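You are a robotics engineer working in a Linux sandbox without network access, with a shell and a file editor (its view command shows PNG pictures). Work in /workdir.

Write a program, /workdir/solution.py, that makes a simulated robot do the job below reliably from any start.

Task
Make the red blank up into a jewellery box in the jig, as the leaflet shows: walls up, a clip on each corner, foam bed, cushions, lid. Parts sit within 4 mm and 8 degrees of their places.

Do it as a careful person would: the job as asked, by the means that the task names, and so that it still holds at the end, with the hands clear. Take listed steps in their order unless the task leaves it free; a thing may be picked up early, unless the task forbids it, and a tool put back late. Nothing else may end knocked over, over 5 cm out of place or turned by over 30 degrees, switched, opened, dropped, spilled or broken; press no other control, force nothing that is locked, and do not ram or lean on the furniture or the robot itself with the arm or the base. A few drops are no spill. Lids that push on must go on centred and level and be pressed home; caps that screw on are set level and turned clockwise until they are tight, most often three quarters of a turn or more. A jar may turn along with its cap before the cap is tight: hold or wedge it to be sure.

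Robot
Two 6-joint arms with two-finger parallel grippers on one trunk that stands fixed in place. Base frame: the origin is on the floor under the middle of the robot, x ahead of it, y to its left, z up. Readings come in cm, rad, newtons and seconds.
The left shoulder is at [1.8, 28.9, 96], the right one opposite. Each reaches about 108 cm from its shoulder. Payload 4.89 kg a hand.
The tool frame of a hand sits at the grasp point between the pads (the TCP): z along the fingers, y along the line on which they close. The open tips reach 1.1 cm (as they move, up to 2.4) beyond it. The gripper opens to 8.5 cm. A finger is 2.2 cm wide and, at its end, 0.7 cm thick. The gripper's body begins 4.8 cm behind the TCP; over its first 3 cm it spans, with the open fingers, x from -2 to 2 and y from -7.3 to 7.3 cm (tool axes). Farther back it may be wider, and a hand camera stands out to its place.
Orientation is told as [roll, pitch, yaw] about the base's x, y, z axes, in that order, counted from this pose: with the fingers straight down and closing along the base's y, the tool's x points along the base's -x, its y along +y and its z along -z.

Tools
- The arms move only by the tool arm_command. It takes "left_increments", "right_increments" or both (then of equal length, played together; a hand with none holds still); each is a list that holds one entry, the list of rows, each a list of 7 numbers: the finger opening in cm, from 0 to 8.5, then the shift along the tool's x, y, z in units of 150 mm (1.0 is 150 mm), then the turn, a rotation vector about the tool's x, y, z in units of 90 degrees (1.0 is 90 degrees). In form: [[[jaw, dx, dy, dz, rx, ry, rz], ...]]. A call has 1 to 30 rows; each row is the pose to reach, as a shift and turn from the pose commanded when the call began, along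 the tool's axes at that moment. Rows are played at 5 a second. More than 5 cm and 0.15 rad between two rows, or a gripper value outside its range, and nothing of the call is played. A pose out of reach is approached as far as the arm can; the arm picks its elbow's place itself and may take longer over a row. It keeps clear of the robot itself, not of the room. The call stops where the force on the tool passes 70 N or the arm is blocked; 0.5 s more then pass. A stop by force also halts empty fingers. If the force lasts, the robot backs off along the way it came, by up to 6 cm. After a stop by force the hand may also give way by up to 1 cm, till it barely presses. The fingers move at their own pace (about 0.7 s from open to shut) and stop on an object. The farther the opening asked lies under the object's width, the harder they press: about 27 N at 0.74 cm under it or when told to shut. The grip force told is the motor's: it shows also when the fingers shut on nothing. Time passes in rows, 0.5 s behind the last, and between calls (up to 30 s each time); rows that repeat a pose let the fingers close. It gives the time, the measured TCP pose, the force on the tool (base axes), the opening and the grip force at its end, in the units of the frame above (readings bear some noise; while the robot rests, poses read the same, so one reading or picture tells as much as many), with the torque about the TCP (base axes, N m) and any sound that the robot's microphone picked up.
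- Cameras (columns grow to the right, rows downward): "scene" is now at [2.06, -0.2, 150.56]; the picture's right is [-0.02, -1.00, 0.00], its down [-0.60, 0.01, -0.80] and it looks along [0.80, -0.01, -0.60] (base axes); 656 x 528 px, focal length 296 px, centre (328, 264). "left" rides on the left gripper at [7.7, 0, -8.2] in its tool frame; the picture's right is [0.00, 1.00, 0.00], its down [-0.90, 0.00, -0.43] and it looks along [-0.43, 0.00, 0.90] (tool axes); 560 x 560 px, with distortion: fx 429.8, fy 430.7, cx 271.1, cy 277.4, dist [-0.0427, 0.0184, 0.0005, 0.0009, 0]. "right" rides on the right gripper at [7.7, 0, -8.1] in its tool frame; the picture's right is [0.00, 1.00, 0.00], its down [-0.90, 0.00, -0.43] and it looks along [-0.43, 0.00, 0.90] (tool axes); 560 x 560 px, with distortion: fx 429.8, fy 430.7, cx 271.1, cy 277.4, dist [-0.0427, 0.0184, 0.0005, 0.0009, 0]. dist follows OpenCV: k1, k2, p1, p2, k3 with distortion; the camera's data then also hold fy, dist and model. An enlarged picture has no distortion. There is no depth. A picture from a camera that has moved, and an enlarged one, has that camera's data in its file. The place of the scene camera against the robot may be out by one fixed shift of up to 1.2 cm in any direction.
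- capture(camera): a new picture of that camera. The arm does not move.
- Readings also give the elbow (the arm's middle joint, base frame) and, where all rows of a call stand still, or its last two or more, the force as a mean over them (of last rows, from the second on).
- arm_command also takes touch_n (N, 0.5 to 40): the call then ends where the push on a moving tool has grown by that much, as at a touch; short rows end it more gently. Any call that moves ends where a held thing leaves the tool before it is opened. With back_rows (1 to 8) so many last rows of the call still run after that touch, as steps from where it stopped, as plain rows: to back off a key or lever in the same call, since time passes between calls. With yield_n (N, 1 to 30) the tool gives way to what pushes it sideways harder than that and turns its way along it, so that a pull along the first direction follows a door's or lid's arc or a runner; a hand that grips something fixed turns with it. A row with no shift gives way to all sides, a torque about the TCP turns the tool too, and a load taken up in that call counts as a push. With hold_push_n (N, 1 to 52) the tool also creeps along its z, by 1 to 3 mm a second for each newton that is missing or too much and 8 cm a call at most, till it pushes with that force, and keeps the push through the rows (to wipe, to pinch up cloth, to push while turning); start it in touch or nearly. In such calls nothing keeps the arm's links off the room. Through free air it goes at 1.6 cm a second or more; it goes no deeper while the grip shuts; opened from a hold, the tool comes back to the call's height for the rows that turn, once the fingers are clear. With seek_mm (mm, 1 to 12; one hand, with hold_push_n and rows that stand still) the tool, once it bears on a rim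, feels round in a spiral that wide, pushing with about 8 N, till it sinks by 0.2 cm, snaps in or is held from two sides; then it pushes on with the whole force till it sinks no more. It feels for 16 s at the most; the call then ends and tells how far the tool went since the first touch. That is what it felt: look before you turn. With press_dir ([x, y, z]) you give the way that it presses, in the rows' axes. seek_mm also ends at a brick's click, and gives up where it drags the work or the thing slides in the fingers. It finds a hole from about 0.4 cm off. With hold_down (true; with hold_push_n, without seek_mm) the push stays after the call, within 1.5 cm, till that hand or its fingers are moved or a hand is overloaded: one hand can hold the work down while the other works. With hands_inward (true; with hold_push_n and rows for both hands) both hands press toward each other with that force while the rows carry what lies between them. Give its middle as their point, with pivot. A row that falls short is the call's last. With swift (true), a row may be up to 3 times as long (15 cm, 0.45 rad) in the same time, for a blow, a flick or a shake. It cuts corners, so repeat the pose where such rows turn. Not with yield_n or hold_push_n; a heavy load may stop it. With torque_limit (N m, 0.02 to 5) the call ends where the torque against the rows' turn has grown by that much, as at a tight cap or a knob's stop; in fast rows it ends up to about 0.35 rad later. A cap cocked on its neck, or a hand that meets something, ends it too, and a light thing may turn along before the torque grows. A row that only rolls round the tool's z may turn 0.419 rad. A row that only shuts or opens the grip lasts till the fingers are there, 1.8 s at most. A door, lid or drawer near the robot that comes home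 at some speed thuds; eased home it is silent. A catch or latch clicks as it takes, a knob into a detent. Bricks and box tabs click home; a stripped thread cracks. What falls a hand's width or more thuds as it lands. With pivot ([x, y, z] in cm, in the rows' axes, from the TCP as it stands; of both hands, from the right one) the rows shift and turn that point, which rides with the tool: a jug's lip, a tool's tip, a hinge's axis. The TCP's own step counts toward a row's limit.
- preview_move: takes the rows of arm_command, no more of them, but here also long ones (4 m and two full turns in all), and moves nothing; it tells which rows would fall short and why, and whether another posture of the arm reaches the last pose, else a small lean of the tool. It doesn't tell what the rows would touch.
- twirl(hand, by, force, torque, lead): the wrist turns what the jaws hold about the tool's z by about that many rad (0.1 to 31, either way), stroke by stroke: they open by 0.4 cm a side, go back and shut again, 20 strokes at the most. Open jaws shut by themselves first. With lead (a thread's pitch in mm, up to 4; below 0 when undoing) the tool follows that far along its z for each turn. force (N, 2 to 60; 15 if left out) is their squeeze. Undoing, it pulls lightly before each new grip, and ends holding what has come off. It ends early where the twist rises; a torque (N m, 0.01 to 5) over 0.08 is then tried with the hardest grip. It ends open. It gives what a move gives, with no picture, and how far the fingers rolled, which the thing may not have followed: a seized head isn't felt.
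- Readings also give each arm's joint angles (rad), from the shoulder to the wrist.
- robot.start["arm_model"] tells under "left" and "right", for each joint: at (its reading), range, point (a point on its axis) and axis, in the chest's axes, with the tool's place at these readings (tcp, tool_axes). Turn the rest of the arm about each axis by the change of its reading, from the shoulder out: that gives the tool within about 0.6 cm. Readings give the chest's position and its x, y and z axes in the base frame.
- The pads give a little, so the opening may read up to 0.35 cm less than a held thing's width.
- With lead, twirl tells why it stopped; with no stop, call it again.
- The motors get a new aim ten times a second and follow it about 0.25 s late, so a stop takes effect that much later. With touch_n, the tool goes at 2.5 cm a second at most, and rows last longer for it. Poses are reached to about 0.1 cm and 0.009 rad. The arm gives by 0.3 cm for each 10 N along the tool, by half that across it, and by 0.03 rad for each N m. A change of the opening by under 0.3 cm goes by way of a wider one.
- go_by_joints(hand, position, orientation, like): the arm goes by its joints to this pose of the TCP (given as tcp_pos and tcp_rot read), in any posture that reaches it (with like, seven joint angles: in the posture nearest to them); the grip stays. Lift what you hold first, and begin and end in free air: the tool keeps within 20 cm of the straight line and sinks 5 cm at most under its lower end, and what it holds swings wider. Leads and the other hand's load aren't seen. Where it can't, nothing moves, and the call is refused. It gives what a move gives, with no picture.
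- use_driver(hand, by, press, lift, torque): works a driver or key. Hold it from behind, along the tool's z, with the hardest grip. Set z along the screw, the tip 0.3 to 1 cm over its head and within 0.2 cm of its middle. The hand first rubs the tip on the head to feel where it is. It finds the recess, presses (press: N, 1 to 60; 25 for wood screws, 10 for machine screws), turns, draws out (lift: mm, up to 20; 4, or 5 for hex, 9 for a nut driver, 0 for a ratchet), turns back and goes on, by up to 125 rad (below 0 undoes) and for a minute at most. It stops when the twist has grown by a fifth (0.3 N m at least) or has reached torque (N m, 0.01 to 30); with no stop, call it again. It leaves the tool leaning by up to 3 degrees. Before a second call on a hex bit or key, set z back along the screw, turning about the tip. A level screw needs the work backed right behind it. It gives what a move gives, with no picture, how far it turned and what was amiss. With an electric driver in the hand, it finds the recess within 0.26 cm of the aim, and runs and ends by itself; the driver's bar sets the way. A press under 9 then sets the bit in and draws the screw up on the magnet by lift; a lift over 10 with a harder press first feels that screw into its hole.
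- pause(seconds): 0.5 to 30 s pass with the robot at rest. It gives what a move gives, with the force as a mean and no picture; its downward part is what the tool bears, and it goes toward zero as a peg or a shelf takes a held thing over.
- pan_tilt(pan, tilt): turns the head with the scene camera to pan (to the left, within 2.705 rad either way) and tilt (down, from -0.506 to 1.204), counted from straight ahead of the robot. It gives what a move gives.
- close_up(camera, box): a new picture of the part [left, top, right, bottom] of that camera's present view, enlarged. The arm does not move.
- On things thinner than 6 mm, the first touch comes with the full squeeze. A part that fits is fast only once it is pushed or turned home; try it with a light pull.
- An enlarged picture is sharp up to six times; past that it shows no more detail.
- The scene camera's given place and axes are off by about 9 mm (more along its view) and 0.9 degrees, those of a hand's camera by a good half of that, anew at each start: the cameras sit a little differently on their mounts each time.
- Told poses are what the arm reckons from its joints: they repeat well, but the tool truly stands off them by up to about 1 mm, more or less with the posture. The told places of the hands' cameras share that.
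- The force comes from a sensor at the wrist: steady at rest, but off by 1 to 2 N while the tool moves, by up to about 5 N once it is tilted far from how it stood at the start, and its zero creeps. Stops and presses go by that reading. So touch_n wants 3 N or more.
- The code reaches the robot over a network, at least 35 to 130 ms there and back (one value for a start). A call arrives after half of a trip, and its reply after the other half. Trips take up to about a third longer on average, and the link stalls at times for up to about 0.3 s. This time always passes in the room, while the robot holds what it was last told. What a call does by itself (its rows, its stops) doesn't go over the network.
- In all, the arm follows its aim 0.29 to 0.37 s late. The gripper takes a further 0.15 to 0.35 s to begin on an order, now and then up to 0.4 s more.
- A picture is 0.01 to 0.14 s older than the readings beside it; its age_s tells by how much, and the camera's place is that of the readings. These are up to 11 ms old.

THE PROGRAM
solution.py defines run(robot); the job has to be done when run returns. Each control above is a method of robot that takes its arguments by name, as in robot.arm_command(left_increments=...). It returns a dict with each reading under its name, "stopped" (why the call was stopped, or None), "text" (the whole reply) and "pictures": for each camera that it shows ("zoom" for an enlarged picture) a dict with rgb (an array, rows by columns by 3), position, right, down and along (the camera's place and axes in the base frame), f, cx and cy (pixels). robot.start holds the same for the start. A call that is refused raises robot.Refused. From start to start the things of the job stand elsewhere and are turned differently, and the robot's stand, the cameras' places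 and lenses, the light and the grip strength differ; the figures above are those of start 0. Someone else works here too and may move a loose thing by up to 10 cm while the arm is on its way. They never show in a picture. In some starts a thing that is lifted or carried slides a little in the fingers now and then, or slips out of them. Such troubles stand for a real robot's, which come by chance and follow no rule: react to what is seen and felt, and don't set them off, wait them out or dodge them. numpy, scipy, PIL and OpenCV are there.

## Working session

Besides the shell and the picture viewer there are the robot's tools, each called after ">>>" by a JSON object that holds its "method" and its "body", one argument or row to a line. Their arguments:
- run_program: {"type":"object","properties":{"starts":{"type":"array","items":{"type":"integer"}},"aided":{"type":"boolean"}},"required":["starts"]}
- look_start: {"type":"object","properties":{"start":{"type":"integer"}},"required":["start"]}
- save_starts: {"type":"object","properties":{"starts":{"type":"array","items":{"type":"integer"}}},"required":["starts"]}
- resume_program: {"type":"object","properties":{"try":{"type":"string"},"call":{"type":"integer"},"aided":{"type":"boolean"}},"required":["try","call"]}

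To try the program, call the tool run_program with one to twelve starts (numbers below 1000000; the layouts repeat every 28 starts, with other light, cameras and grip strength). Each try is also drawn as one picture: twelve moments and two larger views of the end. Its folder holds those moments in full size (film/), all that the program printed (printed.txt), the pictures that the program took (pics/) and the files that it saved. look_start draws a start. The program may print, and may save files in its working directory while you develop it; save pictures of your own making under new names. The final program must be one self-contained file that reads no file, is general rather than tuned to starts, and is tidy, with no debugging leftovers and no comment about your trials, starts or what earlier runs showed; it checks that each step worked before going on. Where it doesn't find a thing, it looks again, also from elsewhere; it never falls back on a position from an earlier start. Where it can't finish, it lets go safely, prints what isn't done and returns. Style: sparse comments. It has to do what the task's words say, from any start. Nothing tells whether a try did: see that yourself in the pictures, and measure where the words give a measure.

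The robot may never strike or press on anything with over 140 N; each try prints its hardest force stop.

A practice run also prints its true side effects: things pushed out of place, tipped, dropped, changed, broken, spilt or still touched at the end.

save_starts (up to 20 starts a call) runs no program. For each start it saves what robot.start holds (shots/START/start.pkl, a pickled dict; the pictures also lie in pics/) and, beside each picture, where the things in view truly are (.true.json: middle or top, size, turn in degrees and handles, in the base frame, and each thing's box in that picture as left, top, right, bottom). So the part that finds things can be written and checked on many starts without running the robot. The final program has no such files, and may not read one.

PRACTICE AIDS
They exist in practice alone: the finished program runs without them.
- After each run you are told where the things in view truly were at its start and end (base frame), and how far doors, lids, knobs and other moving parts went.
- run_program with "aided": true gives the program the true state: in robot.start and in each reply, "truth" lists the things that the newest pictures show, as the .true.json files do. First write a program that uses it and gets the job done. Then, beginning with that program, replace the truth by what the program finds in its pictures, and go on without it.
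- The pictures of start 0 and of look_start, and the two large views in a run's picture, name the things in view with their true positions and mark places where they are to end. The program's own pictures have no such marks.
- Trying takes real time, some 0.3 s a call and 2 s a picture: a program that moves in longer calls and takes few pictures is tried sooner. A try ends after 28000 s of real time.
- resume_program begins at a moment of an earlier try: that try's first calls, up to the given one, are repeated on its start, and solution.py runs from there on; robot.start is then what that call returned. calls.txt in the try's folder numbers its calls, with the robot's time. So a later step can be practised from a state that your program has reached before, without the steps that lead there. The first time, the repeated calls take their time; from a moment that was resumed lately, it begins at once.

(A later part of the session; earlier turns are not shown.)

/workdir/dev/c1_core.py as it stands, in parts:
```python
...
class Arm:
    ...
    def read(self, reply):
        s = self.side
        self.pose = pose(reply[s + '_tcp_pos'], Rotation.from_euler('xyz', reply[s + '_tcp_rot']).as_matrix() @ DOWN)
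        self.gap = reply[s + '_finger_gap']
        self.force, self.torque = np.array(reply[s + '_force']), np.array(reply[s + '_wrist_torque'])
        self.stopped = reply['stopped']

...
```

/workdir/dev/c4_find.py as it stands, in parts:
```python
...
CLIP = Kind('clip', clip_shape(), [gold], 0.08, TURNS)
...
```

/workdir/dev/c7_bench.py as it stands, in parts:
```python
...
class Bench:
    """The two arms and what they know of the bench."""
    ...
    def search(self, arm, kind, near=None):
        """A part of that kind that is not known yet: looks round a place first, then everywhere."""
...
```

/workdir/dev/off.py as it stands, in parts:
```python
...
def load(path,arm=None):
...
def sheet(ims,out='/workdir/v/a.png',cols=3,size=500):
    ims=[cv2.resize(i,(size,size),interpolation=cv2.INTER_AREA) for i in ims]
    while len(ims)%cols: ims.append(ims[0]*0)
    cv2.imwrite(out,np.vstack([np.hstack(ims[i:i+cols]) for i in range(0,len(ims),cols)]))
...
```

>>> {"method": "run_program", "body": {
  "starts": [86,87,91,93,94,95,98,99,101,102,104,109],
  "aided": true
}}

```text
start 86: the program ran to its end; ended at 190 s after 98 calls; force stops 0; side effects: none; picture: runs/021_start86/film.png
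truly, at the start (base frame, cm): red tray blank middle [79.2, 9.0, 77.1], turned -90.0 degrees; corner clip middle [83.2, -23.0, 75.2], turned -160.0 degrees; corner clip middle [82.0, -30.2, 75.2], turned 90.0 degrees; corner clip middle [69.1, -46.8, 75.2], turned 30.0 degrees; corner clip middle [66.8, -9.8, 74.2], turned 136.0 degrees; foam bed middle [79.5, -47.8, 75.2], turned -158.0 degrees; ring cushion middle [68.9, -21.4, 75.7], turned 78.0 degrees; ring cushion middle [93.6, -22.6, 75.9], turned -70.0 degrees; ribboned lid middle [82.4, 35.9, 75.7], turned -97.0 degrees; red tray blank near wall middle [72.7, 9.0, 77.1], turned to -0.0 degrees (shut 90.0, open 0.0); red tray blank left wall middle [79.2, 17.0, 77.1], turned to -0.0 degrees (shut 90.0, open 0.0); red tray blank right wall middle [79.2, 1.0, 77.1], turned to -0.0 degrees (shut 90.0, open 0.0); red tray blank far wall middle [85.7, 9.0, 77.1], turned to -0.0 degrees (shut 90.0, open 0.0); plywood board middle [79.2, -9.0, 75.0], turned -90.0 degrees; front left blank near short wall middle [93.5, 20.6, 73.1], turned to 0.0 degrees (shut 0.0, open 90.0); forming jig middle [81.2, -11.5, 75.7], turned -90.0 degrees
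truly, at the end (base frame, cm): red tray blank middle [79.2, 9.0, 77.1], turned -90.0 degrees; corner clip middle [83.2, -23.0, 75.2], turned -160.0 degrees; corner clip middle [82.0, -30.2, 75.2], turned 90.0 degrees; corner clip middle [69.1, -46.8, 75.2], turned 30.0 degrees; foam bed middle [79.5, -47.8, 75.2], turned -158.0 degrees; ring cushion middle [68.9, -21.4, 75.7], turned 78.0 degrees; ring cushion middle [93.6, -22.6, 75.9], turned -70.0 degrees; ribboned lid middle [82.4, 35.9, 75.7], turned -97.0 degrees; red tray blank left wall middle [79.2, 17.0, 77.1], turned to -0.0 degrees (shut 90.0, open 0.0); front left blank near short wall middle [93.5, 20.6, 73.1], turned to 0.0 degrees (shut 0.0, open 90.0); batch card middle [97.0, 39.0, 73.1], turned -90.0 degrees; front left blank left long wall middle [99.7, 27.0, 73.1], turned to 0.0 degrees (shut 0.0, open 90.0); red tray blank far wall middle [85.7, 9.0, 77.1], turned to -0.0 degrees (shut 90.0, open 0.0); red tray blank near wall middle [72.7, 9.0, 77.1], turned to -0.0 degrees (shut 90.0, open 0.0); box blank middle [100.0, 21.0, 73.1], turned -87.0 degrees; front left blank right long wall middle [100.3, 15.0, 73.1], turned to 0.0 degrees (shut 0.0, open 90.0)
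truly, parts that move: red tray blank near wall turns from 90 (shut) to 0 (open) degrees: -0 at the start, -0 to -0 on the way, -0 at the end; red tray blank left wall turns from 90 (shut) to 0 (open) degrees: -0 at the start, -0 to -0 on the way, -0 at the end; red tray blank right wall turns from 90 (shut) to 0 (open) degrees: -0 at the start, -0 to -0 on the way, -0 at the end; red tray blank far wall turns from 90 (shut) to 0 (open) degrees: -0 at the start, -0 to -0 on the way, -0 at the end; front left blank near short wall turns from 0 (shut) to 90 (open) degrees: 0 at the start, 0 to 0 on the way, 0 at the end; front right blank near short wall turns from 0 (shut) to 90 (open) degrees: 0 at the start, 0 to 0 on the way, 0 at the end; front right blank right long wall turns from 0 (shut) to 90 (open) degrees: 0 at the start, 0 to 0 on the way, 0 at the end; front left blank left long wall turns from 0 (shut) to 90 (open) degrees: 0 at the start, 0 to 0 on the way, 0 at the end

start 87: the program ran to its end; ended at 184 s after 92 calls; force stops 0; side effects: none; picture: runs/021_start87/film.png
truly, at the start (base frame, cm): red tray blank middle [74.2, 14.0, 77.1], turned -90.0 degrees; corner clip middle [81.2, -28.9, 75.2], turned 127.0 degrees; corner clip middle [71.3, -27.3, 75.2], turned -75.0 degrees; corner clip middle [82.2, -20.3, 75.2], turned 116.0 degrees; foam bed middle [72.3, -44.5, 75.2], turned -143.0 degrees; ring cushion middle [89.0, -26.0, 75.9], turned -44.0 degrees; ring cushion middle [86.8, -12.7, 75.9], turned 18.0 degrees; ribboned lid middle [68.7, 33.6, 76.1], turned -121.0 degrees; red tray blank near wall middle [67.7, 14.0, 77.1], turned to -0.0 degrees (shut 90.0, open 0.0); red tray blank left wall middle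 [74.2, 22.0, 77.1], turned to -0.0 degrees (shut 90.0, open 0.0); red tray blank right wall middle [74.2, 6.0, 77.1], turned to -0.0 degrees (shut 90.0, open 0.0); red tray blank far wall middle [80.7, 14.0, 77.1], turned to -0.0 degrees (shut 90.0, open 0.0); small packing box middle [95.5, -41.0, 76.5], turned -90.0 degrees
truly, at the end (base frame, cm): red tray blank middle [74.2, 14.0, 77.1], turned -90.0 degrees; corner clip middle [81.2, -28.9, 75.2], turned 127.0 degrees; corner clip middle [71.3, -27.3, 75.2], turned -75.0 degrees; corner clip middle [82.2, -20.3, 75.2], turned 116.0 degrees; foam bed middle [72.3, -44.5, 75.2], turned -143.0 degrees; ring cushion middle [89.0, -26.0, 75.9], turned -44.0 degrees; ring cushion middle [86.8, -12.7, 75.9], turned 18.0 degrees; ribboned lid middle [68.7, 33.6, 76.1], turned -121.0 degrees; red tray blank left wall middle [74.2, 22.0, 77.1], turned to -0.0 degrees (shut 90.0, open 0.0); red tray blank near wall middle [67.7, 14.0, 77.1], turned to -0.0 degrees (shut 90.0, open 0.0); batch card middle [92.0, 44.0, 73.1], turned -90.0 degrees; front left blank near short wall middle [88.5, 25.7, 73.1], turned to 0.0 degrees (shut 0.0, open 90.0); red tray blank far wall middle [80.7, 14.0, 77.1], turned to -0.0 degrees (shut 90.0, open 0.0); front left blank left long wall middle [94.7, 32.0, 73.1], turned to 0.0 degrees (shut 0.0, open 90.0); box blank middle [95.0, 26.0, 73.1], turned -87.0 degrees; red tray blank right wall middle [74.2, 6.0, 77.1], turned to -0.0 degrees (shut 90.0, open 0.0)
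truly, parts that move: red tray blank near wall turns from 90 (shut) to 0 (open) degrees: -0 at the start, -0 to -0 on the way, -0 at the end; red tray blank left wall turns from 90 (shut) to 0 (open) degrees: -0 at the start, -0 to -0 on the way, -0 at the end; red tray blank right wall turns from 90 (shut) to 0 (open) degrees: -0 at the start, -0 to -0 on the way, -0 at the end; red tray blank far wall turns from 90 (shut) to 0 (open) degrees: -0 at the start, -0 to -0 on the way, -0 at the end; front right blank near short wall turns from 0 (shut) to 90 (open) degrees: 0 at the start, 0 to 0 on the way, 0 at the end; front right blank right long wall turns from 0 (shut) to 90 (open) degrees: 0 at the start, 0 to 0 on the way, 0 at the end; front left blank near short wall turns from 0 (shut) to 90 (open) degrees: 0 at the start, 0 to 0 on the way, 0 at the end; front left blank left long wall turns from 0 (shut) to 90 (open) degrees: 0 at the start, 0 to 0 on the way, 0 at the end

start 91: the program ran to its end; ended at 205 s after 98 calls; force stops 0; side effects: none; picture: runs/021_start91/film.png
truly, at the start (base frame, cm): red tray blank middle [79.2, 4.0, 77.1], turned -90.0 degrees; corner clip middle [69.3, -51.0, 75.2], turned -63.0 degrees; corner clip middle [93.7, -23.5, 73.8], turned 178.0 degrees; corner clip middle [83.9, -33.9, 75.2], turned -120.0 degrees; corner clip middle [77.8, -28.7, 75.2], turned -160.0 degrees; foam bed middle [79.1, -49.6, 75.2], turned 113.0 degrees; ring cushion middle [95.9, -7.3, 75.0], turned 90.0 degrees; ring cushion middle [94.9, -37.7, 75.6], turned -132.0 degrees; ribboned lid middle [75.4, 25.8, 76.1], turned -111.0 degrees; red tray blank near wall middle [72.7, 4.0, 77.1], turned to -0.0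 degrees (shut 90.0, open 0.0); red tray blank left wall middle [79.2, 12.0, 77.1], turned to -0.0 degrees (shut 90.0, open 0.0); red tray blank right wall middle [79.2, -4.0, 77.1], turned to -0.0 degrees (shut 90.0, open 0.0); red tray blank far wall middle [85.7, 4.0, 77.1], turned to -0.0 degrees (shut 90.0, open 0.0); forming jig middle [81.2, -16.5, 75.7], turned -90.0 degrees
truly, at the end (base frame, cm): red tray blank middle [79.2, 4.0, 77.1], turned -90.0 degrees; corner clip middle [69.3, -51.0, 75.2], turned -63.0 degrees; corner clip middle [83.9, -33.9, 75.2], turned -120.0 degrees; corner clip middle [77.8, -28.7, 75.2], turned -160.0 degrees; foam bed middle [79.1, -49.6, 75.2], turned 113.0 degrees; ring cushion middle [95.9, -7.3, 75.0], turned 90.0 degrees; ring cushion middle [94.9, -37.7, 75.6], turned -132.0 degrees; ribboned lid middle [75.4, 25.8, 76.1], turned -111.0 degrees; red tray blank left wall middle [79.2, 12.0, 77.1], turned to -0.0 degrees (shut 90.0, open 0.0); red tray blank near wall middle [72.7, 4.0, 77.1], turned to -0.0 degrees (shut 90.0, open 0.0); red tray blank far wall middle [85.7, 4.0, 77.1], turned to -0.0 degrees (shut 90.0, open 0.0); front left blank near short wall middle [93.5, 15.6, 73.1], turned to 0.0 degrees (shut 0.0, open 90.0); batch card middle [97.0, 34.0, 73.1], turned -90.0 degrees; front left blank left long wall middle [99.7, 22.0, 73.1], turned to 0.0 degrees (shut 0.0, open 90.0); red tray blank right wall middle [79.2, -4.0, 77.1], turned to -0.0 degrees (shut 90.0, open 0.0); box blank middle [100.0, 16.0, 73.1], turned -87.0 degrees
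truly, parts that move: red tray blank near wall turns from 90 (shut) to 0 (open) degrees: -0 at the start, -0 to -0 on the way, -0 at the end; red tray blank left wall turns from 90 (shut) to 0 (open) degrees: -0 at the start, -0 to -0 on the way, -0 at the end; red tray blank right wall turns from 90 (shut) to 0 (open) degrees: -0 at the start, -0 to -0 on the way, -0 at the end; red tray blank far wall turns from 90 (shut) to 0 (open) degrees: -0 at the start, -0 to -0 on the way, -0 at the end; front right blank near short wall turns from 0 (shut) to 90 (open) degrees: 0 at the start, 0 to 0 on the way, 0 at the end; front right blank right long wall turns from 0 (shut) to 90 (open) degrees: -0 at the start, -0 to -0 on the way, -0 at the end; front left blank near short wall turns from 0 (shut) to 90 (open) degrees: 0 at the start, 0 to 0 on the way, 0 at the end; front left blank left long wall turns from 0 (shut) to 90 (open) degrees: 0 at the start, 0 to 0 on the way, 0 at the end

start 93: the program ran to its end; ended at 198 s after 98 calls; force stops 0; side effects: none; picture: runs/021_start93/film.png
truly, at the start (base frame, cm): red tray blank middle [84.2, 14.0, 77.1], turned -90.0 degrees; corner clip middle [76.9, -30.7, 75.2], turned -164.0 degrees; corner clip middle [71.4, -21.5, 73.8], turned 171.0 degrees; corner clip middle [75.1, 5.5, 75.2], turned 151.0 degrees; corner clip middle [87.1, -27.0, 75.2], turned 30.0 degrees; foam bed middle [87.9, -36.7, 75.2], turned -18.0 degrees; ring cushion middle [102.5, -23.9, 75.2], turned -150.0 degrees; ring cushion middle [74.3, -39.0, 75.7], turned -140.0 degrees; ribboned lid middle [79.9, 37.0, 76.0], turned -21.0 degrees; red tray blank near wall middle [77.7, 14.0, 77.1], turned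 to -0.0 degrees (shut 90.0, open 0.0); forming jig middle [86.2, -6.5, 75.7], turned -90.0 degrees; plywood board middle [84.2, -4.0, 75.0], turned -90.0 degrees; red tray blank left wall middle [84.2, 22.0, 77.1], turned to -0.0 degrees (shut 90.0, open 0.0); red tray blank right wall middle [84.2, 6.0, 77.1], turned to -0.0 degrees (shut 90.0, open 0.0)
truly, at the end (base frame, cm): red tray blank middle [84.2, 14.0, 77.1], turned -90.0 degrees; corner clip middle [76.9, -30.7, 75.2], turned -164.0 degrees; corner clip middle [75.1, 5.5, 75.2], turned 151.0 degrees; foam bed middle [87.9, -36.7, 75.2], turned -18.0 degrees; ring cushion middle [102.5, -23.9, 75.2], turned -150.0 degrees; ring cushion middle [74.3, -39.0, 75.7], turned -140.0 degrees; ribboned lid middle [79.9, 37.0, 76.0], turned -21.0 degrees; red tray blank left wall middle [84.2, 22.0, 77.1], turned to -0.0 degrees (shut 90.0, open 0.0); red tray blank near wall middle [77.7, 14.0, 77.1], turned to -0.0 degrees (shut 90.0, open 0.0); red tray blank far wall middle [90.7, 14.0, 77.1], turned to -0.0 degrees (shut 90.0, open 0.0); front left blank near short wall middle [98.5, 25.6, 73.1], turned to 0.0 degrees (shut 0.0, open 90.0); red tray blank right wall middle [84.2, 6.0, 77.1], turned to -0.0 degrees (shut 90.0, open 0.0); batch card middle [102.0, 44.0, 73.1], turned -90.0 degrees; front left blank left long wall middle [104.7, 32.0, 73.1], turned to 0.0 degrees (shut 0.0, open 90.0); box blank middle [105.0, 26.0, 73.1], turned -87.0 degrees; front left blank right long wall middle [105.3, 20.0, 73.1], turned to 0.0 degrees (shut 0.0, open 90.0)
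truly, parts that move: red tray blank near wall turns from 90 (shut) to 0 (open) degrees: -0 at the start, -0 to -0 on the way, -0 at the end; red tray blank left wall turns from 90 (shut) to 0 (open) degrees: -0 at the start, -0 to -0 on the way, -0 at the end; red tray blank right wall turns from 90 (shut) to 0 (open) degrees: -0 at the start, -0 to -0 on the way, -0 at the end; red tray blank far wall turns from 90 (shut) to 0 (open) degrees: -0 at the start, -0 to -0 on the way, -0 at the end; front right blank near short wall turns from 0 (shut) to 90 (open) degrees: 0 at the start, 0 to 0 on the way, 0 at the end; front right blank right long wall turns from 0 (shut) to 90 (open) degrees: 0 at the start, 0 to 0 on the way, 0 at the end; front left blank near short wall turns from 0 (shut) to 90 (open) degrees: 0 at the start, 0 to 0 on the way, 0 at the end; front left blank left long wall turns from 0 (shut) to 90 (open) degrees: 0 at the start, 0 to 0 on the way, 0 at the end

start 94: the program ran to its end; ended at 237 s after 111 calls; force stops 0; side effects: none; picture: runs/021_start94/film.png
truly, at the start (base frame, cm): red tray blank middle [84.2, 14.0, 77.1], turned -90.0 degrees; corner clip middle [76.7, -1.7, 75.2], turned 98.0 degrees; corner clip middle [100.9, -19.3, 74.3], turned 162.0 degrees; corner clip middle [72.9, -14.9, 74.4], turned 63.0 degrees; corner clip middle [92.4, -32.7, 75.2], turned -18.0 degrees; foam bed middle [77.7, -42.1, 75.2], turned -159.0 degrees; ring cushion middle [81.2, -26.8, 75.7], turned 177.0 degrees; ring cushion middle [93.9, -24.0, 75.7], turned -102.0 degrees; ribboned lid middle [78.0, 36.6, 76.1], turned -75.0 degrees; red tray blank near wall middle [77.7, 14.0, 77.1], turned to -0.0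 degrees (shut 90.0, open 0.0); red tray blank left wall middle [84.2, 22.0, 77.1], turned to -0.0 degrees (shut 90.0, open 0.0); red tray blank right wall middle [84.2, 6.0, 77.1], turned to -0.0 degrees (shut 90.0, open 0.0); red tray blank far wall middle [90.7, 14.0, 77.1], turned to -0.0 degrees (shut 90.0, open 0.0); plywood board middle [84.2, -4.0, 75.0], turned -90.0 degrees; forming jig middle [86.2, -6.5, 75.7], turned -90.0 degrees
truly, at the end (base frame, cm): red tray blank middle [84.2, 14.0, 77.1], turned -90.0 degrees; corner clip middle [76.7, -1.7, 75.2], turned 98.0 degrees; corner clip middle [72.9, -14.9, 74.4], turned 63.0 degrees; corner clip middle [92.4, -32.7, 75.2], turned -18.0 degrees; foam bed middle [77.7, -42.1, 75.2], turned -159.0 degrees; ring cushion middle [81.2, -26.8, 75.7], turned 177.0 degrees; ring cushion middle [93.9, -24.0, 75.7], turned -102.0 degrees; ribboned lid middle [78.0, 36.6, 76.1], turned -75.0 degrees; red tray blank left wall middle [84.2, 22.0, 77.1], turned to -0.0 degrees (shut 90.0, open 0.0); red tray blank near wall middle [77.7, 14.0, 77.1], turned to -0.0 degrees (shut 90.0, open 0.0); red tray blank far wall middle [90.7, 14.0, 77.1], turned to -0.0 degrees (shut 90.0, open 0.0); front left blank near short wall middle [98.5, 25.6, 73.1], turned to 0.0 degrees (shut 0.0, open 90.0); red tray blank right wall middle [84.2, 6.0, 77.1], turned to -0.0 degrees (shut 90.0, open 0.0); batch card middle [102.0, 44.0, 73.1], turned -90.0 degrees; front left blank left long wall middle [104.7, 32.0, 73.1], turned to 0.0 degrees (shut 0.0, open 90.0); box blank middle [105.0, 26.0, 73.1], turned -87.0 degrees
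truly, parts that move: red tray blank near wall turns from 90 (shut) to 0 (open) degrees: -0 at the start, -0 to -0 on the way, -0 at the end; red tray blank left wall turns from 90 (shut) to 0 (open) degrees: -0 at the start, -0 to -0 on the way, -0 at the end; red tray blank right wall turns from 90 (shut) to 0 (open) degrees: -0 at the start, -0 to -0 on the way, -0 at the end; red tray blank far wall turns from 90 (shut) to 0 (open) degrees: -0 at the start, -0 to -0 on the way, -0 at the end; front right blank near short wall turns from 0 (shut) to 90 (open) degrees: 0 at the start, 0 to 0 on the way, 0 at the end; front right blank right long wall turns from 0 (shut) to 90 (open) degrees: 0 at the start, 0 to 0 on the way, 0 at the end; front left blank near short wall turns from 0 (shut) to 90 (open) degrees: 0 at the start, 0 to 0 on the way, 0 at the end; front left blank left long wall turns from 0 (shut) to 90 (open) degrees: 0 at the start, 0 to 0 on the way, 0 at the end

start 95: the program ran to its end; ended at 222 s after 104 calls; force stops 0; side effects: none; picture: runs/021_start95/film.png
truly, at the start (base frame, cm): red tray blank middle [79.2, 4.0, 77.1], turned -90.0 degrees; corner clip middle [72.0, -33.2, 75.2], turned 106.0 degrees; corner clip middle [71.3, -44.7, 75.2], turned 63.0 degrees; corner clip middle [93.3, -31.5, 75.4], turned 144.0 degrees; foam bed middle [79.2, -47.5, 75.2], turned -90.0 degrees; ring cushion middle [94.5, -38.5, 74.3], turned -93.0 degrees; ring cushion middle [88.5, -50.8, 75.7], turned 178.0 degrees; ribboned lid middle [73.2, 27.5, 75.8], turned 175.0 degrees; red tray blank near wall middle [72.7, 4.0, 77.1], turned to -0.0 degrees (shut 90.0, open 0.0); forming jig middle [81.2, -16.5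, 75.7], turned -90.0 degrees; red tray blank left wall middle [79.2, 12.0, 77.1], turned to -0.0 degrees (shut 90.0, open 0.0); red tray blank right wall middle [79.2, -4.0, 77.1], turned to -0.0 degrees (shut 90.0, open 0.0); plywood board middle [79.2, -14.0, 75.0], turned -90.0 degrees; maroon box lid middle [99.0, -31.0, 73.8], turned -93.0 degrees; small packing box middle [100.5, -51.0, 76.5], turned -90.0 degrees; red tray blank far wall middle [85.7, 4.0, 77.1], turned to -0.0 degrees (shut 90.0, open 0.0)
truly, at the end (base frame, cm): red tray blank middle [79.2, 4.0, 77.1], turned -90.0 degrees; corner clip middle [72.0, -33.2, 75.2], turned 106.0 degrees; corner clip middle [71.3, -44.7, 75.2], turned 63.0 degrees; corner clip middle [93.3, -31.5, 75.4], turned 144.0 degrees; foam bed middle [79.2, -47.5, 75.2], turned -90.0 degrees; ring cushion middle [94.5, -38.5, 74.3], turned -93.0 degrees; ring cushion middle [88.5, -50.8, 75.7], turned 178.0 degrees; ribboned lid middle [73.2, 27.5, 75.8], turned 175.0 degrees; red tray blank left wall middle [79.2, 12.0, 77.1], turned to -0.0 degrees (shut 90.0, open 0.0); red tray blank near wall middle [72.7, 4.0, 77.1], turned to -0.0 degrees (shut 90.0, open 0.0); red tray blank far wall middle [85.7, 4.0, 77.1], turned to -0.0 degrees (shut 90.0, open 0.0); front left blank near short wall middle [93.5, 15.6, 73.1], turned to 0.0 degrees (shut 0.0, open 90.0); red tray blank right wall middle [79.2, -4.0, 77.1], turned to -0.0 degrees (shut 90.0, open 0.0); batch card middle [97.0, 34.0, 73.1], turned -90.0 degrees; front left blank left long wall middle [99.7, 22.0, 73.1], turned to 0.0 degrees (shut 0.0, open 90.0); box blank middle [100.0, 16.0, 73.1], turned -87.0 degrees
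truly, parts that move: red tray blank near wall turns from 90 (shut) to 0 (open) degrees: -0 at the start, -0 to -0 on the way, -0 at the end; red tray blank left wall turns from 90 (shut) to 0 (open) degrees: -0 at the start, -0 to -0 on the way, -0 at the end; red tray blank right wall turns from 90 (shut) to 0 (open) degrees: -0 at the start, -0 to -0 on the way, -0 at the end; red tray blank far wall turns from 90 (shut) to 0 (open) degrees: -0 at the start, -0 to -0 on the way, -0 at the end; front right blank near short wall turns from 0 (shut) to 90 (open) degrees: 0 at the start, 0 to 0 on the way, 0 at the end; front right blank right long wall turns from 0 (shut) to 90 (open) degrees: 0 at the start, 0 to 0 on the way, 0 at the end; front left blank near short wall turns from 0 (shut) to 90 (open) degrees: 0 at the start, 0 to 0 on the way, 0 at the end; front left blank left long wall turns from 0 (shut) to 90 (open) degrees: 0 at the start, 0 to 0 on the way, 0 at the end

start 98: the program ran to its end; ended at 198 s after 98 calls; force stops 0; side effects: none; picture: runs/021_start98/film.png
truly, at the start (base frame, cm): red tray blank middle [79.2, 9.0, 77.1], turned -90.0 degrees; corner clip middle [78.2, -41.0, 75.2], turned -92.0 degrees; corner clip middle [66.6, -9.9, 73.8], turned 127.0 degrees; corner clip middle [90.6, -34.3, 75.2], turned 91.0 degrees; corner clip middle [86.2, -22.9, 75.2], turned 163.0 degrees; foam bed middle [81.6, -52.3, 74.9], turned -52.0 degrees; ring cushion middle [93.2, -17.3, 76.1], turned -107.0 degrees; ring cushion middle [84.6, -29.7, 75.7], turned 8.0 degrees; ribboned lid middle [88.3, 28.1, 75.9], turned 156.0 degrees; red tray blank near wall middle [72.7, 9.0, 77.1], turned to -0.0 degrees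 (shut 90.0, open 0.0); red tray blank left wall middle [79.2, 17.0, 77.1], turned to -0.0 degrees (shut 90.0, open 0.0); red tray blank right wall middle [79.2, 1.0, 77.1], turned to -0.0 degrees (shut 90.0, open 0.0); red tray blank far wall middle [85.7, 9.0, 77.1], turned to -0.0 degrees (shut 90.0, open 0.0); forming jig middle [81.2, -11.5, 75.7], turned -90.0 degrees; plywood board middle [79.2, -9.0, 75.0], turned -90.0 degrees; front left blank near short wall middle [93.5, 20.6, 73.1], turned to 0.0 degrees (shut 0.0, open 90.0)
truly, at the end (base frame, cm): red tray blank middle [79.2, 9.0, 77.1], turned -90.0 degrees; corner clip middle [78.2, -41.0, 75.2], turned -92.0 degrees; corner clip middle [66.6, -9.9, 73.8], turned 127.0 degrees; corner clip middle [90.6, -34.3, 75.2], turned 91.0 degrees; foam bed middle [81.6, -52.3, 74.9], turned -52.0 degrees; ring cushion middle [93.2, -17.3, 76.1], turned -107.0 degrees; ring cushion middle [84.6, -29.7, 75.7], turned 8.0 degrees; ribboned lid middle [88.3, 28.1, 75.9], turned 156.0 degrees; red tray blank left wall middle [79.2, 17.0, 77.1], turned to -0.0 degrees (shut 90.0, open 0.0); red tray blank far wall middle [85.7, 9.0, 77.1], turned to -0.0 degrees (shut 90.0, open 0.0); front left blank near short wall middle [93.5, 20.6, 73.1], turned to 0.0 degrees (shut 0.0, open 90.0); red tray blank near wall middle [72.7, 9.0, 77.1], turned to -0.0 degrees (shut 90.0, open 0.0); front left blank left long wall middle [99.7, 27.0, 73.1], turned to 0.0 degrees (shut 0.0, open 90.0); box blank middle [100.0, 21.0, 73.1], turned -87.0 degrees; front left blank right long wall middle [100.3, 15.0, 73.1], turned to 0.0 degrees (shut 0.0, open 90.0); batch card middle [97.0, 39.0, 73.1], turned -90.0 degrees
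truly, parts that move: red tray blank near wall turns from 90 (shut) to 0 (open) degrees: -0 at the start, -0 to -0 on the way, -0 at the end; red tray blank left wall turns from 90 (shut) to 0 (open) degrees: -0 at the start, -0 to -0 on the way, -0 at the end; red tray blank right wall turns from 90 (shut) to 0 (open) degrees: -0 at the start, -0 to -0 on the way, -0 at the end; red tray blank far wall turns from 90 (shut) to 0 (open) degrees: -0 at the start, -0 to -0 on the way, -0 at the end; front left blank near short wall turns from 0 (shut) to 90 (open) degrees: 0 at the start, 0 to 0 on the way, 0 at the end; front right blank near short wall turns from 0 (shut) to 90 (open) degrees: 0 at the start, 0 to 0 on the way, 0 at the end; front right blank right long wall turns from 0 (shut) to 90 (open) degrees: 0 at the start, 0 to 0 on the way, 0 at the end; front left blank left long wall turns from 0 (shut) to 90 (open) degrees: 0 at the start, 0 to 0 on the way, 0 at the end

start 99: the program ran to its end; ended at 199 s after 98 calls; force stops 0; side effects: none; picture: runs/021_start99/film.png
truly, at the start (base frame, cm): red tray blank middle [84.2, 19.0, 77.1], turned -90.0 degrees; corner clip middle [85.9, -30.1, 75.2], turned -74.0 degrees; corner clip middle [79.3, -30.0, 75.2], turned -8.0 degrees; corner clip middle [73.4, 1.4, 75.2], turned 140.0 degrees; corner clip middle [98.5, -19.2, 74.7], turned -9.0 degrees; foam bed middle [81.9, -41.1, 75.1], turned -115.0 degrees; ring cushion middle [79.0, -17.3, 75.7], turned 72.0 degrees; ring cushion middle [92.4, -29.7, 75.7], turned 88.0 degrees; ribboned lid middle [80.8, 43.6, 76.0], turned 112.0 degrees; red tray blank near wall middle [77.7, 19.0, 77.1], turned to -0.0 degrees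 (shut 90.0, open 0.0); forming jig middle [86.2, -1.5, 75.7], turned -90.0 degrees; plywood board middle [84.2, 1.0, 75.0], turned -90.0 degrees; red tray blank right wall middle [84.2, 11.0, 77.1], turned to -0.0 degrees (shut 90.0, open 0.0); red tray blank left wall middle [84.2, 27.0, 77.1], turned to -0.0 degrees (shut 90.0, open 0.0); maroon box lid middle [104.6, -19.0, 73.8], turned -91.0 degrees; small packing box middle [105.5, -36.0, 76.5], turned -90.0 degrees
truly, at the end (base frame, cm): red tray blank middle [84.2, 19.0, 77.1], turned -90.0 degrees; corner clip middle [85.9, -30.1, 75.2], turned -74.0 degrees; corner clip middle [79.3, -30.0, 75.2], turned -8.0 degrees; corner clip middle [73.4, 1.4, 75.2], turned 140.0 degrees; foam bed middle [81.9, -41.1, 75.1], turned -115.0 degrees; ring cushion middle [79.0, -17.3, 75.7], turned 72.0 degrees; ring cushion middle [92.4, -29.7, 75.7], turned 88.0 degrees; ribboned lid middle [80.8, 43.6, 76.0], turned 112.0 degrees; red tray blank left wall middle [84.2, 27.0, 77.1], turned to -0.0 degrees (shut 90.0, open 0.0); red tray blank near wall middle [77.7, 19.0, 77.1], turned to -0.0 degrees (shut 90.0, open 0.0); front left blank near short wall middle [98.5, 30.6, 73.1], turned to 0.0 degrees (shut 0.0, open 90.0); red tray blank far wall middle [90.7, 19.0, 77.1], turned to -0.0 degrees (shut 90.0, open 0.0); batch card middle [102.0, 49.0, 73.1], turned -90.0 degrees; front left blank left long wall middle [104.7, 37.0, 73.1], turned to 0.0 degrees (shut 0.0, open 90.0); box blank middle [105.0, 31.0, 73.1], turned -87.0 degrees; red tray blank right wall middle [84.2, 11.0, 77.1], turned to -0.0 degrees (shut 90.0, open 0.0)
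truly, parts that move: red tray blank near wall turns from 90 (shut) to 0 (open) degrees: -0 at the start, -0 to -0 on the way, -0 at the end; red tray blank right wall turns from 90 (shut) to 0 (open) degrees: -0 at the start, -0 to -0 on the way, -0 at the end; red tray blank left wall turns from 90 (shut) to 0 (open) degrees: -0 at the start, -0 to -0 on the way, -0 at the end; red tray blank far wall turns from 90 (shut) to 0 (open) degrees: -0 at the start, -0 to -0 on the way, -0 at the end; front right blank near short wall turns from 0 (shut) to 90 (open) degrees: 0 at the start, 0 to 0 on the way, 0 at the end; front right blank right long wall turns from 0 (shut) to 90 (open) degrees: 0 at the start, 0 to 0 on the way, 0 at the end; front left blank near short wall turns from 0 (shut) to 90 (open) degrees: 0 at the start, 0 to 0 on the way, 0 at the end; front left blank left long wall turns from 0 (shut) to 90 (open) degrees: 0 at the start, 0 to 0 on the way, 0 at the end

start 101: the program ran to its end; ended at 207 s after 98 calls; force stops 0; side effects: none; picture: runs/021_start101/film.png
truly, at the start (base frame, cm): red tray blank middle [79.2, 14.0, 77.1], turned -90.0 degrees; corner clip middle [95.6, -23.8, 74.0], turned 19.0 degrees; corner clip middle [68.1, -31.2, 74.4], turned -177.0 degrees; corner clip middle [80.6, -18.2, 75.2], turned 104.0 degrees; corner clip middle [90.7, -17.2, 74.1], turned 20.0 degrees; foam bed middle [80.4, -40.8, 75.2], turned 83.0 degrees; ring cushion middle [67.9, -12.7, 75.7], turned 168.0 degrees; ring cushion middle [88.5, -23.9, 75.7], turned 161.0 degrees; ribboned lid middle [76.6, 36.9, 76.1], turned 2.0 degrees; red tray blank near wall middle [72.7, 14.0, 77.1], turned to -0.0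 degrees (shut 90.0, open 0.0); red tray blank left wall middle [79.2, 22.0, 77.1], turned to -0.0 degrees (shut 90.0, open 0.0); red tray blank right wall middle [79.2, 6.0, 77.1], turned to -0.0 degrees (shut 90.0, open 0.0); red tray blank far wall middle [85.7, 14.0, 77.1], turned to -0.0 degrees (shut 90.0, open 0.0); plywood board middle [79.2, -4.0, 75.0], turned -90.0 degrees; forming jig middle [81.2, -6.5, 75.7], turned -90.0 degrees; front left blank near short wall middle [93.5, 25.6, 73.1], turned to 0.0 degrees (shut 0.0, open 90.0)
truly, at the end (base frame, cm): red tray blank middle [79.2, 14.0, 77.1], turned -90.0 degrees; corner clip middle [68.1, -31.2, 74.4], turned -177.0 degrees; corner clip middle [80.6, -18.2, 75.2], turned 104.0 degrees; foam bed middle [80.4, -40.8, 75.2], turned 83.0 degrees; ring cushion middle [67.9, -12.7, 75.7], turned 168.0 degrees; ring cushion middle [88.5, -23.9, 75.7], turned 161.0 degrees; ribboned lid middle [76.6, 36.9, 76.1], turned 2.0 degrees; red tray blank left wall middle [79.2, 22.0, 77.1], turned to -0.0 degrees (shut 90.0, open 0.0); red tray blank near wall middle [72.7, 14.0, 77.1], turned to -0.0 degrees (shut 90.0, open 0.0); red tray blank far wall middle [85.7, 14.0, 77.1], turned to -0.0 degrees (shut 90.0, open 0.0); front left blank near short wall middle [93.5, 25.6, 73.1], turned to 0.0 degrees (shut 0.0, open 90.0); batch card middle [97.0, 44.0, 73.1], turned -90.0 degrees; front left blank left long wall middle [99.7, 32.0, 73.1], turned to 0.0 degrees (shut 0.0, open 90.0); box blank middle [100.0, 26.0, 73.1], turned -87.0 degrees; red tray blank right wall middle [79.2, 6.0, 77.1], turned to -0.0 degrees (shut 90.0, open 0.0); front left blank right long wall middle [100.3, 20.0, 73.1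], turned to 0.0 degrees (shut 0.0, open 90.0)
truly, parts that move: red tray blank near wall turns from 90 (shut) to 0 (open) degrees: -0 at the start, -0 to -0 on the way, -0 at the end; red tray blank left wall turns from 90 (shut) to 0 (open) degrees: -0 at the start, -0 to -0 on the way, -0 at the end; red tray blank right wall turns from 90 (shut) to 0 (open) degrees: -0 at the start, -0 to -0 on the way, -0 at the end; red tray blank far wall turns from 90 (shut) to 0 (open) degrees: -0 at the start, -0 to -0 on the way, -0 at the end; front left blank near short wall turns from 0 (shut) to 90 (open) degrees: 0 at the start, 0 to 0 on the way, 0 at the end; front right blank near short wall turns from 0 (shut) to 90 (open) degrees: 0 at the start, 0 to 0 on the way, 0 at the end; front right blank right long wall turns from 0 (shut) to 90 (open) degrees: 0 at the start, 0 to 0 on the way, 0 at the end; kitchen scale tare button slides from 0 (shut) to 2 (open) mm: -0 at the start, -0 to -0 on the way, -0 at the end

start 102: the program ran to its end; ended at 200 s after 98 calls; force stops 0; side effects: none; picture: runs/021_start102/film.png
truly, at the start (base frame, cm): red tray blank middle [84.2, 9.0, 77.1], turned -90.0 degrees; corner clip middle [100.2, -25.1, 74.0], turned 180.0 degrees; corner clip middle [76.8, -29.1, 75.2], turned -42.0 degrees; corner clip middle [76.6, 0.2, 75.2], turned -114.0 degrees; corner clip middle [76.3, -38.7, 75.2], turned 8.0 degrees; foam bed middle [88.7, -51.4, 75.1], turned 114.0 degrees; ring cushion middle [98.5, -33.7, 75.7], turned 52.0 degrees; ring cushion middle [98.3, -18.4, 75.9], turned -121.0 degrees; ribboned lid middle [78.8, 34.0, 76.0], turned 120.0 degrees; red tray blank near wall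 middle [77.7, 9.0, 77.1], turned to -0.0 degrees (shut 90.0, open 0.0); red tray blank left wall middle [84.2, 17.0, 77.1], turned to -0.0 degrees (shut 90.0, open 0.0); red tray blank right wall middle [84.2, 1.0, 77.1], turned to -0.0 degrees (shut 90.0, open 0.0)
truly, at the end (base frame, cm): red tray blank middle [84.2, 9.0, 77.1], turned -90.0 degrees; corner clip middle [76.8, -29.1, 75.2], turned -42.0 degrees; corner clip middle [76.6, 0.2, 75.2], turned -114.0 degrees; corner clip middle [76.3, -38.7, 75.2], turned 8.0 degrees; foam bed middle [88.7, -51.4, 75.1], turned 114.0 degrees; ring cushion middle [98.5, -33.7, 75.7], turned 52.0 degrees; ring cushion middle [98.3, -18.4, 75.9], turned -121.0 degrees; ribboned lid middle [78.8, 34.0, 76.0], turned 120.0 degrees; red tray blank left wall middle [84.2, 17.0, 77.1], turned to -0.0 degrees (shut 90.0, open 0.0); red tray blank near wall middle [77.7, 9.0, 77.1], turned to -0.0 degrees (shut 90.0, open 0.0); red tray blank far wall middle [90.7, 9.0, 77.1], turned to -0.0 degrees (shut 90.0, open 0.0); front left blank near short wall middle [98.5, 20.6, 73.1], turned to 0.0 degrees (shut 0.0, open 90.0); red tray blank right wall middle [84.2, 1.0, 77.1], turned to -0.0 degrees (shut 90.0, open 0.0); batch card middle [102.0, 39.0, 73.1], turned -90.0 degrees; front left blank left long wall middle [104.7, 27.0, 73.1], turned to 0.0 degrees (shut 0.0, open 90.0); box blank middle [105.0, 21.0, 73.1], turned -87.0 degrees
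truly, parts that move: red tray blank near wall turns from 90 (shut) to 0 (open) degrees: -0 at the start, -0 to -0 on the way, -0 at the end; red tray blank left wall turns from 90 (shut) to 0 (open) degrees: -0 at the start, -0 to -0 on the way, -0 at the end; red tray blank right wall turns from 90 (shut) to 0 (open) degrees: -0 at the start, -0 to -0 on the way, -0 at the end; red tray blank far wall turns from 90 (shut) to 0 (open) degrees: -0 at the start, -0 to -0 on the way, -0 at the end; front right blank near short wall turns from 0 (shut) to 90 (open) degrees: 0 at the start, 0 to 0 on the way, 0 at the end; front right blank right long wall turns from 0 (shut) to 90 (open) degrees: 0 at the start, 0 to 0 on the way, 0 at the end; front left blank near short wall turns from 0 (shut) to 90 (open) degrees: 0 at the start, 0 to 0 on the way, 0 at the end; front left blank left long wall turns from 0 (shut) to 90 (open) degrees: 0 at the start, 0 to 0 on the way, 0 at the end

start 104: the program ran to its end; ended at 198 s after 98 calls; force stops 0; side effects: none; picture: runs/021_start104/film.png
truly, at the start (base frame, cm): red tray blank middle [74.2, 9.0, 77.1], turned -90.0 degrees; corner clip middle [66.6, -9.4, 75.2], turned -128.0 degrees; corner clip middle [77.2, -22.4, 75.2], turned 2.0 degrees; corner clip middle [63.0, -39.2, 75.2], turned -47.0 degrees; corner clip middle [61.4, -22.0, 73.8], turned 5.0 degrees; foam bed middle [76.5, -50.2, 75.2], turned 140.0 degrees; ring cushion middle [90.6, -32.3, 75.7], turned -72.0 degrees; ring cushion middle [88.2, -12.4, 76.1], turned -74.0 degrees; ribboned lid middle [70.9, 30.4, 76.1], turned -28.0 degrees; red tray blank near wall middle [67.7, 9.0, 77.1], turned to -0.0 degrees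 (shut 90.0, open 0.0); red tray blank left wall middle [74.2, 17.0, 77.1], turned to -0.0 degrees (shut 90.0, open 0.0); red tray blank right wall middle [74.2, 1.0, 77.1], turned to -0.0 degrees (shut 90.0, open 0.0); red tray blank far wall middle [80.7, 9.0, 77.1], turned to -0.0 degrees (shut 90.0, open 0.0); plywood board middle [74.2, -9.0, 75.0], turned -90.0 degrees; forming jig middle [76.2, -11.5, 75.7], turned -90.0 degrees; front left blank near short wall middle [88.5, 20.7, 73.1], turned to 0.0 degrees (shut 0.0, open 90.0)
truly, at the end (base frame, cm): red tray blank middle [74.2, 9.0, 77.1], turned -90.0 degrees; corner clip middle [66.6, -9.4, 75.2], turned -128.0 degrees; corner clip middle [77.2, -22.4, 75.2], turned 2.0 degrees; corner clip middle [63.0, -39.2, 75.2], turned -47.0 degrees; corner clip middle [61.4, -22.0, 73.8], turned 5.0 degrees; foam bed middle [76.5, -50.2, 75.2], turned 140.0 degrees; ring cushion middle [90.6, -32.3, 75.7], turned -72.0 degrees; ring cushion middle [88.2, -12.4, 76.1], turned -74.0 degrees; ribboned lid middle [70.9, 30.4, 76.1], turned -28.0 degrees; red tray blank left wall middle [74.2, 17.0, 77.1], turned to -0.0 degrees (shut 90.0, open 0.0); red tray blank near wall middle [67.7, 9.0, 77.1], turned to -0.0 degrees (shut 90.0, open 0.0); red tray blank far wall middle [80.7, 9.0, 77.1], turned to -0.0 degrees (shut 90.0, open 0.0); front left blank near short wall middle [88.5, 20.7, 73.1], turned to 0.0 degrees (shut 0.0, open 90.0); batch card middle [92.0, 39.0, 73.1], turned -90.0 degrees; front left blank left long wall middle [94.7, 27.0, 73.1], turned to 0.0 degrees (shut 0.0, open 90.0); red tray blank right wall middle [74.2, 1.0, 77.1], turned to -0.0 degrees (shut 90.0, open 0.0)
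truly, parts that move: red tray blank near wall turns from 90 (shut) to 0 (open) degrees: -0 at the start, -0 to -0 on the way, -0 at the end; red tray blank left wall turns from 90 (shut) to 0 (open) degrees: -0 at the start, -0 to -0 on the way, -0 at the end; red tray blank right wall turns from 90 (shut) to 0 (open) degrees: -0 at the start, -0 to -0 on the way, -0 at the end; red tray blank far wall turns from 90 (shut) to 0 (open) degrees: -0 at the start, -0 to -0 on the way, -0 at the end; front left blank near short wall turns from 0 (shut) to 90 (open) degrees: 0 at the start, 0 to 0 on the way, 0 at the end; front right blank near short wall turns from 0 (shut) to 90 (open) degrees: 0 at the start, 0 to 0 on the way, 0 at the end; front right blank right long wall turns from 0 (shut) to 90 (open) degrees: 0 at the start, 0 to 0 on the way, 0 at the end; front left blank left long wall turns from 0 (shut) to 90 (open) degrees: 0 at the start, 0 to 0 on the way, 0 at the end

start 109: the program ran to its end; ended at 201 s after 98 calls; force stops 0; side effects: none; picture: runs/021_start109/film.png
truly, at the start (base frame, cm): red tray blank middle [79.2, 19.0, 77.1], turned -90.0 degrees; corner clip middle [69.6, -34.2, 75.2], turned 171.0 degrees; corner clip middle [82.5, -22.6, 75.2], turned 110.0 degrees; corner clip middle [87.3, -31.4, 75.2], turned -61.0 degrees; corner clip middle [97.0, -24.8, 73.8], turned -27.0 degrees; foam bed middle [79.2, -32.5, 75.2], turned -90.0 degrees; ring cushion middle [76.4, -15.1, 75.7], turned -142.0 degrees; ring cushion middle [96.5, 2.4, 75.8], turned 39.0 degrees; ribboned lid middle [82.7, 39.6, 76.1], turned -36.0 degrees; red tray blank near wall middle [72.7, 19.0, 77.1], turned to -0.0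 degrees (shut 90.0, open 0.0); red tray blank left wall middle [79.2, 27.0, 77.1], turned to -0.0 degrees (shut 90.0, open 0.0); red tray blank right wall middle [79.2, 11.0, 77.1], turned to -0.0 degrees (shut 90.0, open 0.0); red tray blank far wall middle [85.7, 19.0, 77.1], turned to -0.0 degrees (shut 90.0, open 0.0); plywood board middle [79.2, 1.0, 75.0], turned -90.0 degrees; forming jig middle [81.2, -1.5, 75.7], turned -90.0 degrees
truly, at the end (base frame, cm): red tray blank middle [79.2, 19.0, 77.1], turned -90.0 degrees; corner clip middle [69.6, -34.2, 75.2], turned 171.0 degrees; corner clip middle [82.5, -22.6, 75.2], turned 110.0 degrees; corner clip middle [87.3, -31.4, 75.2], turned -61.0 degrees; corner clip middle [97.0, -24.8, 73.8], turned -27.0 degrees; foam bed middle [79.2, -32.5, 75.2], turned -90.0 degrees; ring cushion middle [76.4, -15.1, 75.7], turned -142.0 degrees; ring cushion middle [96.5, 2.4, 75.8], turned 39.0 degrees; ribboned lid middle [82.7, 39.6, 76.1], turned -36.0 degrees; red tray blank left wall middle [79.2, 27.0, 77.1], turned to -0.0 degrees (shut 90.0, open 0.0); red tray blank far wall middle [85.7, 19.0, 77.1], turned to -0.0 degrees (shut 90.0, open 0.0); red tray blank near wall middle [72.7, 19.0, 77.1], turned to -0.0 degrees (shut 90.0, open 0.0); front left blank near short wall middle [93.5, 30.6, 73.1], turned to 0.0 degrees (shut 0.0, open 90.0); front left blank left long wall middle [99.7, 37.0, 73.1], turned to 0.0 degrees (shut 0.0, open 90.0); box blank middle [100.0, 31.0, 73.1], turned -87.0 degrees; red tray blank right wall middle [79.2, 11.0, 77.1], turned to -0.0 degrees (shut 90.0, open 0.0)
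truly, parts that move: red tray blank near wall turns from 90 (shut) to 0 (open) degrees: -0 at the start, -0 to -0 on the way, -0 at the end; red tray blank left wall turns from 90 (shut) to 0 (open) degrees: -0 at the start, -0 to -0 on the way, -0 at the end; red tray blank right wall turns from 90 (shut) to 0 (open) degrees: -0 at the start, -0 to -0 on the way, -0 at the end; red tray blank far wall turns from 90 (shut) to 0 (open) degrees: -0 at the start, -0 to -0 on the way, -0 at the end; front right blank right long wall turns from 0 (shut) to 90 (open) degrees: 0 at the start, 0 to 0 on the way, 0 at the end; front right blank near short wall turns from 0 (shut) to 90 (open) degrees: 0 at the start, 0 to 0 on the way, 0 at the end; front left blank near short wall turns from 0 (shut) to 90 (open) degrees: 0 at the start, 0 to 0 on the way, 0 at the end; kitchen scale tare button slides from 0 (shut) to 2 (open) mm: -0 at the start, -0 to -0 on the way, -0 at the end
```

```bash
cd /workdir; for d in runs/021_*; do echo $d $(grep PARTS $d/log.txt | cut -d' ' -f4-) $(grep -c "tray " $d/log.txt); grep inspect $d/log.txt | awk '{print}' | python3 -c "
import sys,re
for l in sys.stdin:
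    m=re.search(r'\] \[\[(-?[\d.]+) ([\d.]+)',l)
    if not m or float(m[1])<2.4: print('   ',l.strip()[:170])
"; done
```

```text
runs/021_start101 [foam bed cushion cushion clip clip clip clip blank lid] 3
    [55 151s] inspect clip [9.508 -10.592 0.0] [[2.361 0.956 89] [1.856 0.958 92]] [ERR [0.0 -0.0 -0.02] 90 20.0]
runs/021_start102 [foam bed cushion cushion clip clip clip clip blank lid] 3
runs/021_start104 [foam bed cushion cushion clip clip clip clip blank lid] 3
runs/021_start109 [foam bed cushion cushion clip clip clip clip blank lid] 3
runs/021_start86 [foam bed cushion cushion clip clip clip clip blank lid] 3
runs/021_start87 [foam bed cushion cushion clip clip clip clip blank] 3
    [55 144s] inspect clip [4.448 -22.181 0.0] [[2.066 0.914 3] [0.679 0.882 11]] [ERR [-0.03 0.01 0.24] 0 127.0]
    [61 163s] inspect clip [5.555 -13.526 0.0] [[2.129 0.914 1] [0.095 0.927 174]] [ERR [-0.01 -0.02 0.26] 0 116.0]
runs/021_start91 [foam bed cushion cushion clip clip clip clip blank lid] 3
runs/021_start93 [foam bed cushion cushion clip clip clip clip blank lid] 3
runs/021_start94 [foam bed cushion cushion clip clip clip clip blank lid] 3
runs/021_start95 [foam bed cushion cushion clip clip clip blank lid] 3
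    [61 168s] inspect clip [13.605 -3.491 0.0] [[-0.26 0.545 130] [-0.528 0.501 66]] [ERR [-0.07 -0.05 0.29] 0 -23.0]
    [79 229s] inspect clip [17.701 -48.957 0.0] [[-0.195 0.316 101] [-0.324 0.32 85]] [ERR [21.52 -18.37 10.44] 0 63.0]
runs/021_start98 [foam bed cushion cushion clip clip clip clip blank lid] 3
runs/021_start99 [foam bed cushion cushion clip clip clip clip blank lid] 3
```

```bash
cd /workdir; cut -c1-200 runs/021_start87/log.txt; echo; cut -c1-200 runs/021_start95/log.txt | grep -E "jig|tray|clip"; cd dev; cat > t71.py <<'E'
exec(open('off.py').read())
ims=[]
for n in ('95/0061','87/0055'):
    d=load('/workdir/runs/021_start%s_inspect.pkl'%n)
    d['views'][0].arm.balance=d['balance']
    b=Bench.__new__(Bench); b.J=d['J']; b.front,b.end=d['edges']
    for v in d['views']:
        blob=CLIP.blob(v,gold,d['point'],b.on_table)
        im=v.rgb[...,::-1].copy()
        if blob is not None:
            cs,_=cv2.findContours(blob.astype(np.uint8),cv2.RETR_LIST,cv2.CHAIN_APPROX_NONE); cv2.drawContours(im,cs,-1,(0,255,0),1)
        ims.append(im)
sheet(ims,size=420)
E
python t71.py
```

```text
[13 31s] jig right 0.834 [76.188 -6.516 75.243] -0.009
[31 64s] tray 2 0.161 0.687 [17.702 0.181 -2.059] 3.377
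[31 64s] tray 1 0.142 0.523 [17.965 -14.406 -2.069] -2.614
[31 64s] tray 0 0.101 0.474 [19.518 -34.389 -2.073] 0.039
[37 83s] inspect foam bed [-3.329 -37.349 0.0] [[4.796 0.877 0] [0.671 0.847 12]] [ERR [-0.0 -0.0 0.09] 0 -143.0]
[43 105s] inspect cushion [10.576 -5.666 0.0] [[3.819 0.988 2] [3.34 0.985 5]] [ERR [-0.01 0.06 0.12] 2 18.0]
[49 125s] inspect cushion [13.048 -19.406 0.0] [[2.404 0.977 2] [1.454 0.954 33]] [ERR [0.01 0.01 0.26] 0 -44.0]
[55 144s] inspect clip [4.448 -22.181 0.0] [[2.066 0.914 3] [0.679 0.882 11]] [ERR [-0.03 0.01 0.24] 0 127.0]
[61 163s] inspect clip [5.555 -13.526 0.0] [[2.129 0.914 1] [0.095 0.927 174]] [ERR [-0.01 -0.02 0.26] 0 116.0]
[67 180s] inspect clip [10.351 2.709 0.0] [[4.29 0.86 90] [2.973 0.856 89]] [ERR [-0.06 0.01 0.2] 90 -93.0]
[73 198s] inspect clip [-4.457 -20.893 0.0] [[4.201 0.907 1] [1.142 0.871 10]] [ERR [-0.04 -0.02 0.25] 0 -75.0]
[79 217s] inspect blank [-1.041 20.066 1.92] [[5.024 0.98 0] [-0.737 0.964 5]] [ERR [-0.02 0.01 0.16] 0 -90.0]
[90 248s] jig left 0.899 [76.155 -6.536 75.221] -0.004
[92 254s] PARTS [foam bed cushion cushion clip clip clip clip blank]

[13 33s] jig right 0.884 [81.203 -16.487 75.133] -0.004
[31 67s] tray 1 0.17 0.63 [17.917 -14.449 -2.054] -3.424
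[31 67s] tray 2 0.166 0.81 [17.849 0.119 -2.066] 3.915
[31 67s] tray 0 0.11 0.355 [19.502 -34.753 -2.085] -0.894
[55 150s] inspect clip [11.663 -14.969 0.0] [[4.028 0.833 1] [1.761 0.808 6]] [ERR [0.03 -0.01 0.14] 0 144.0]
[61 168s] inspect clip [13.605 -3.491 0.0] [[-0.26 0.545 130] [-0.528 0.501 66]] [ERR [-0.07 -0.05 0.29] 0 -23.0]
[67 190s] inspect clip [-9.58 -16.391 0.0] [[2.913 0.887 3] [2.271 0.897 0]] [ERR [-0.01 0.05 0.16] 0 106.0]
[73 209s] inspect clip [-9.94 -27.787 0.0] [[2.553 0.916 5] [1.333 0.902 7]] [ERR [-0.09 -0.01 0.14] 0 63.0]
[79 229s] inspect clip [17.701 -48.957 0.0] [[-0.195 0.316 101] [-0.324 0.32 85]] [ERR [21.52 -18.37 10.44] 0 63.0]
[96 278s] jig left 0.899 [81.157 -16.531 75.193] -0.006
[104 300s] PARTS [foam bed cushion cushion clip clip clip blank lid]
```

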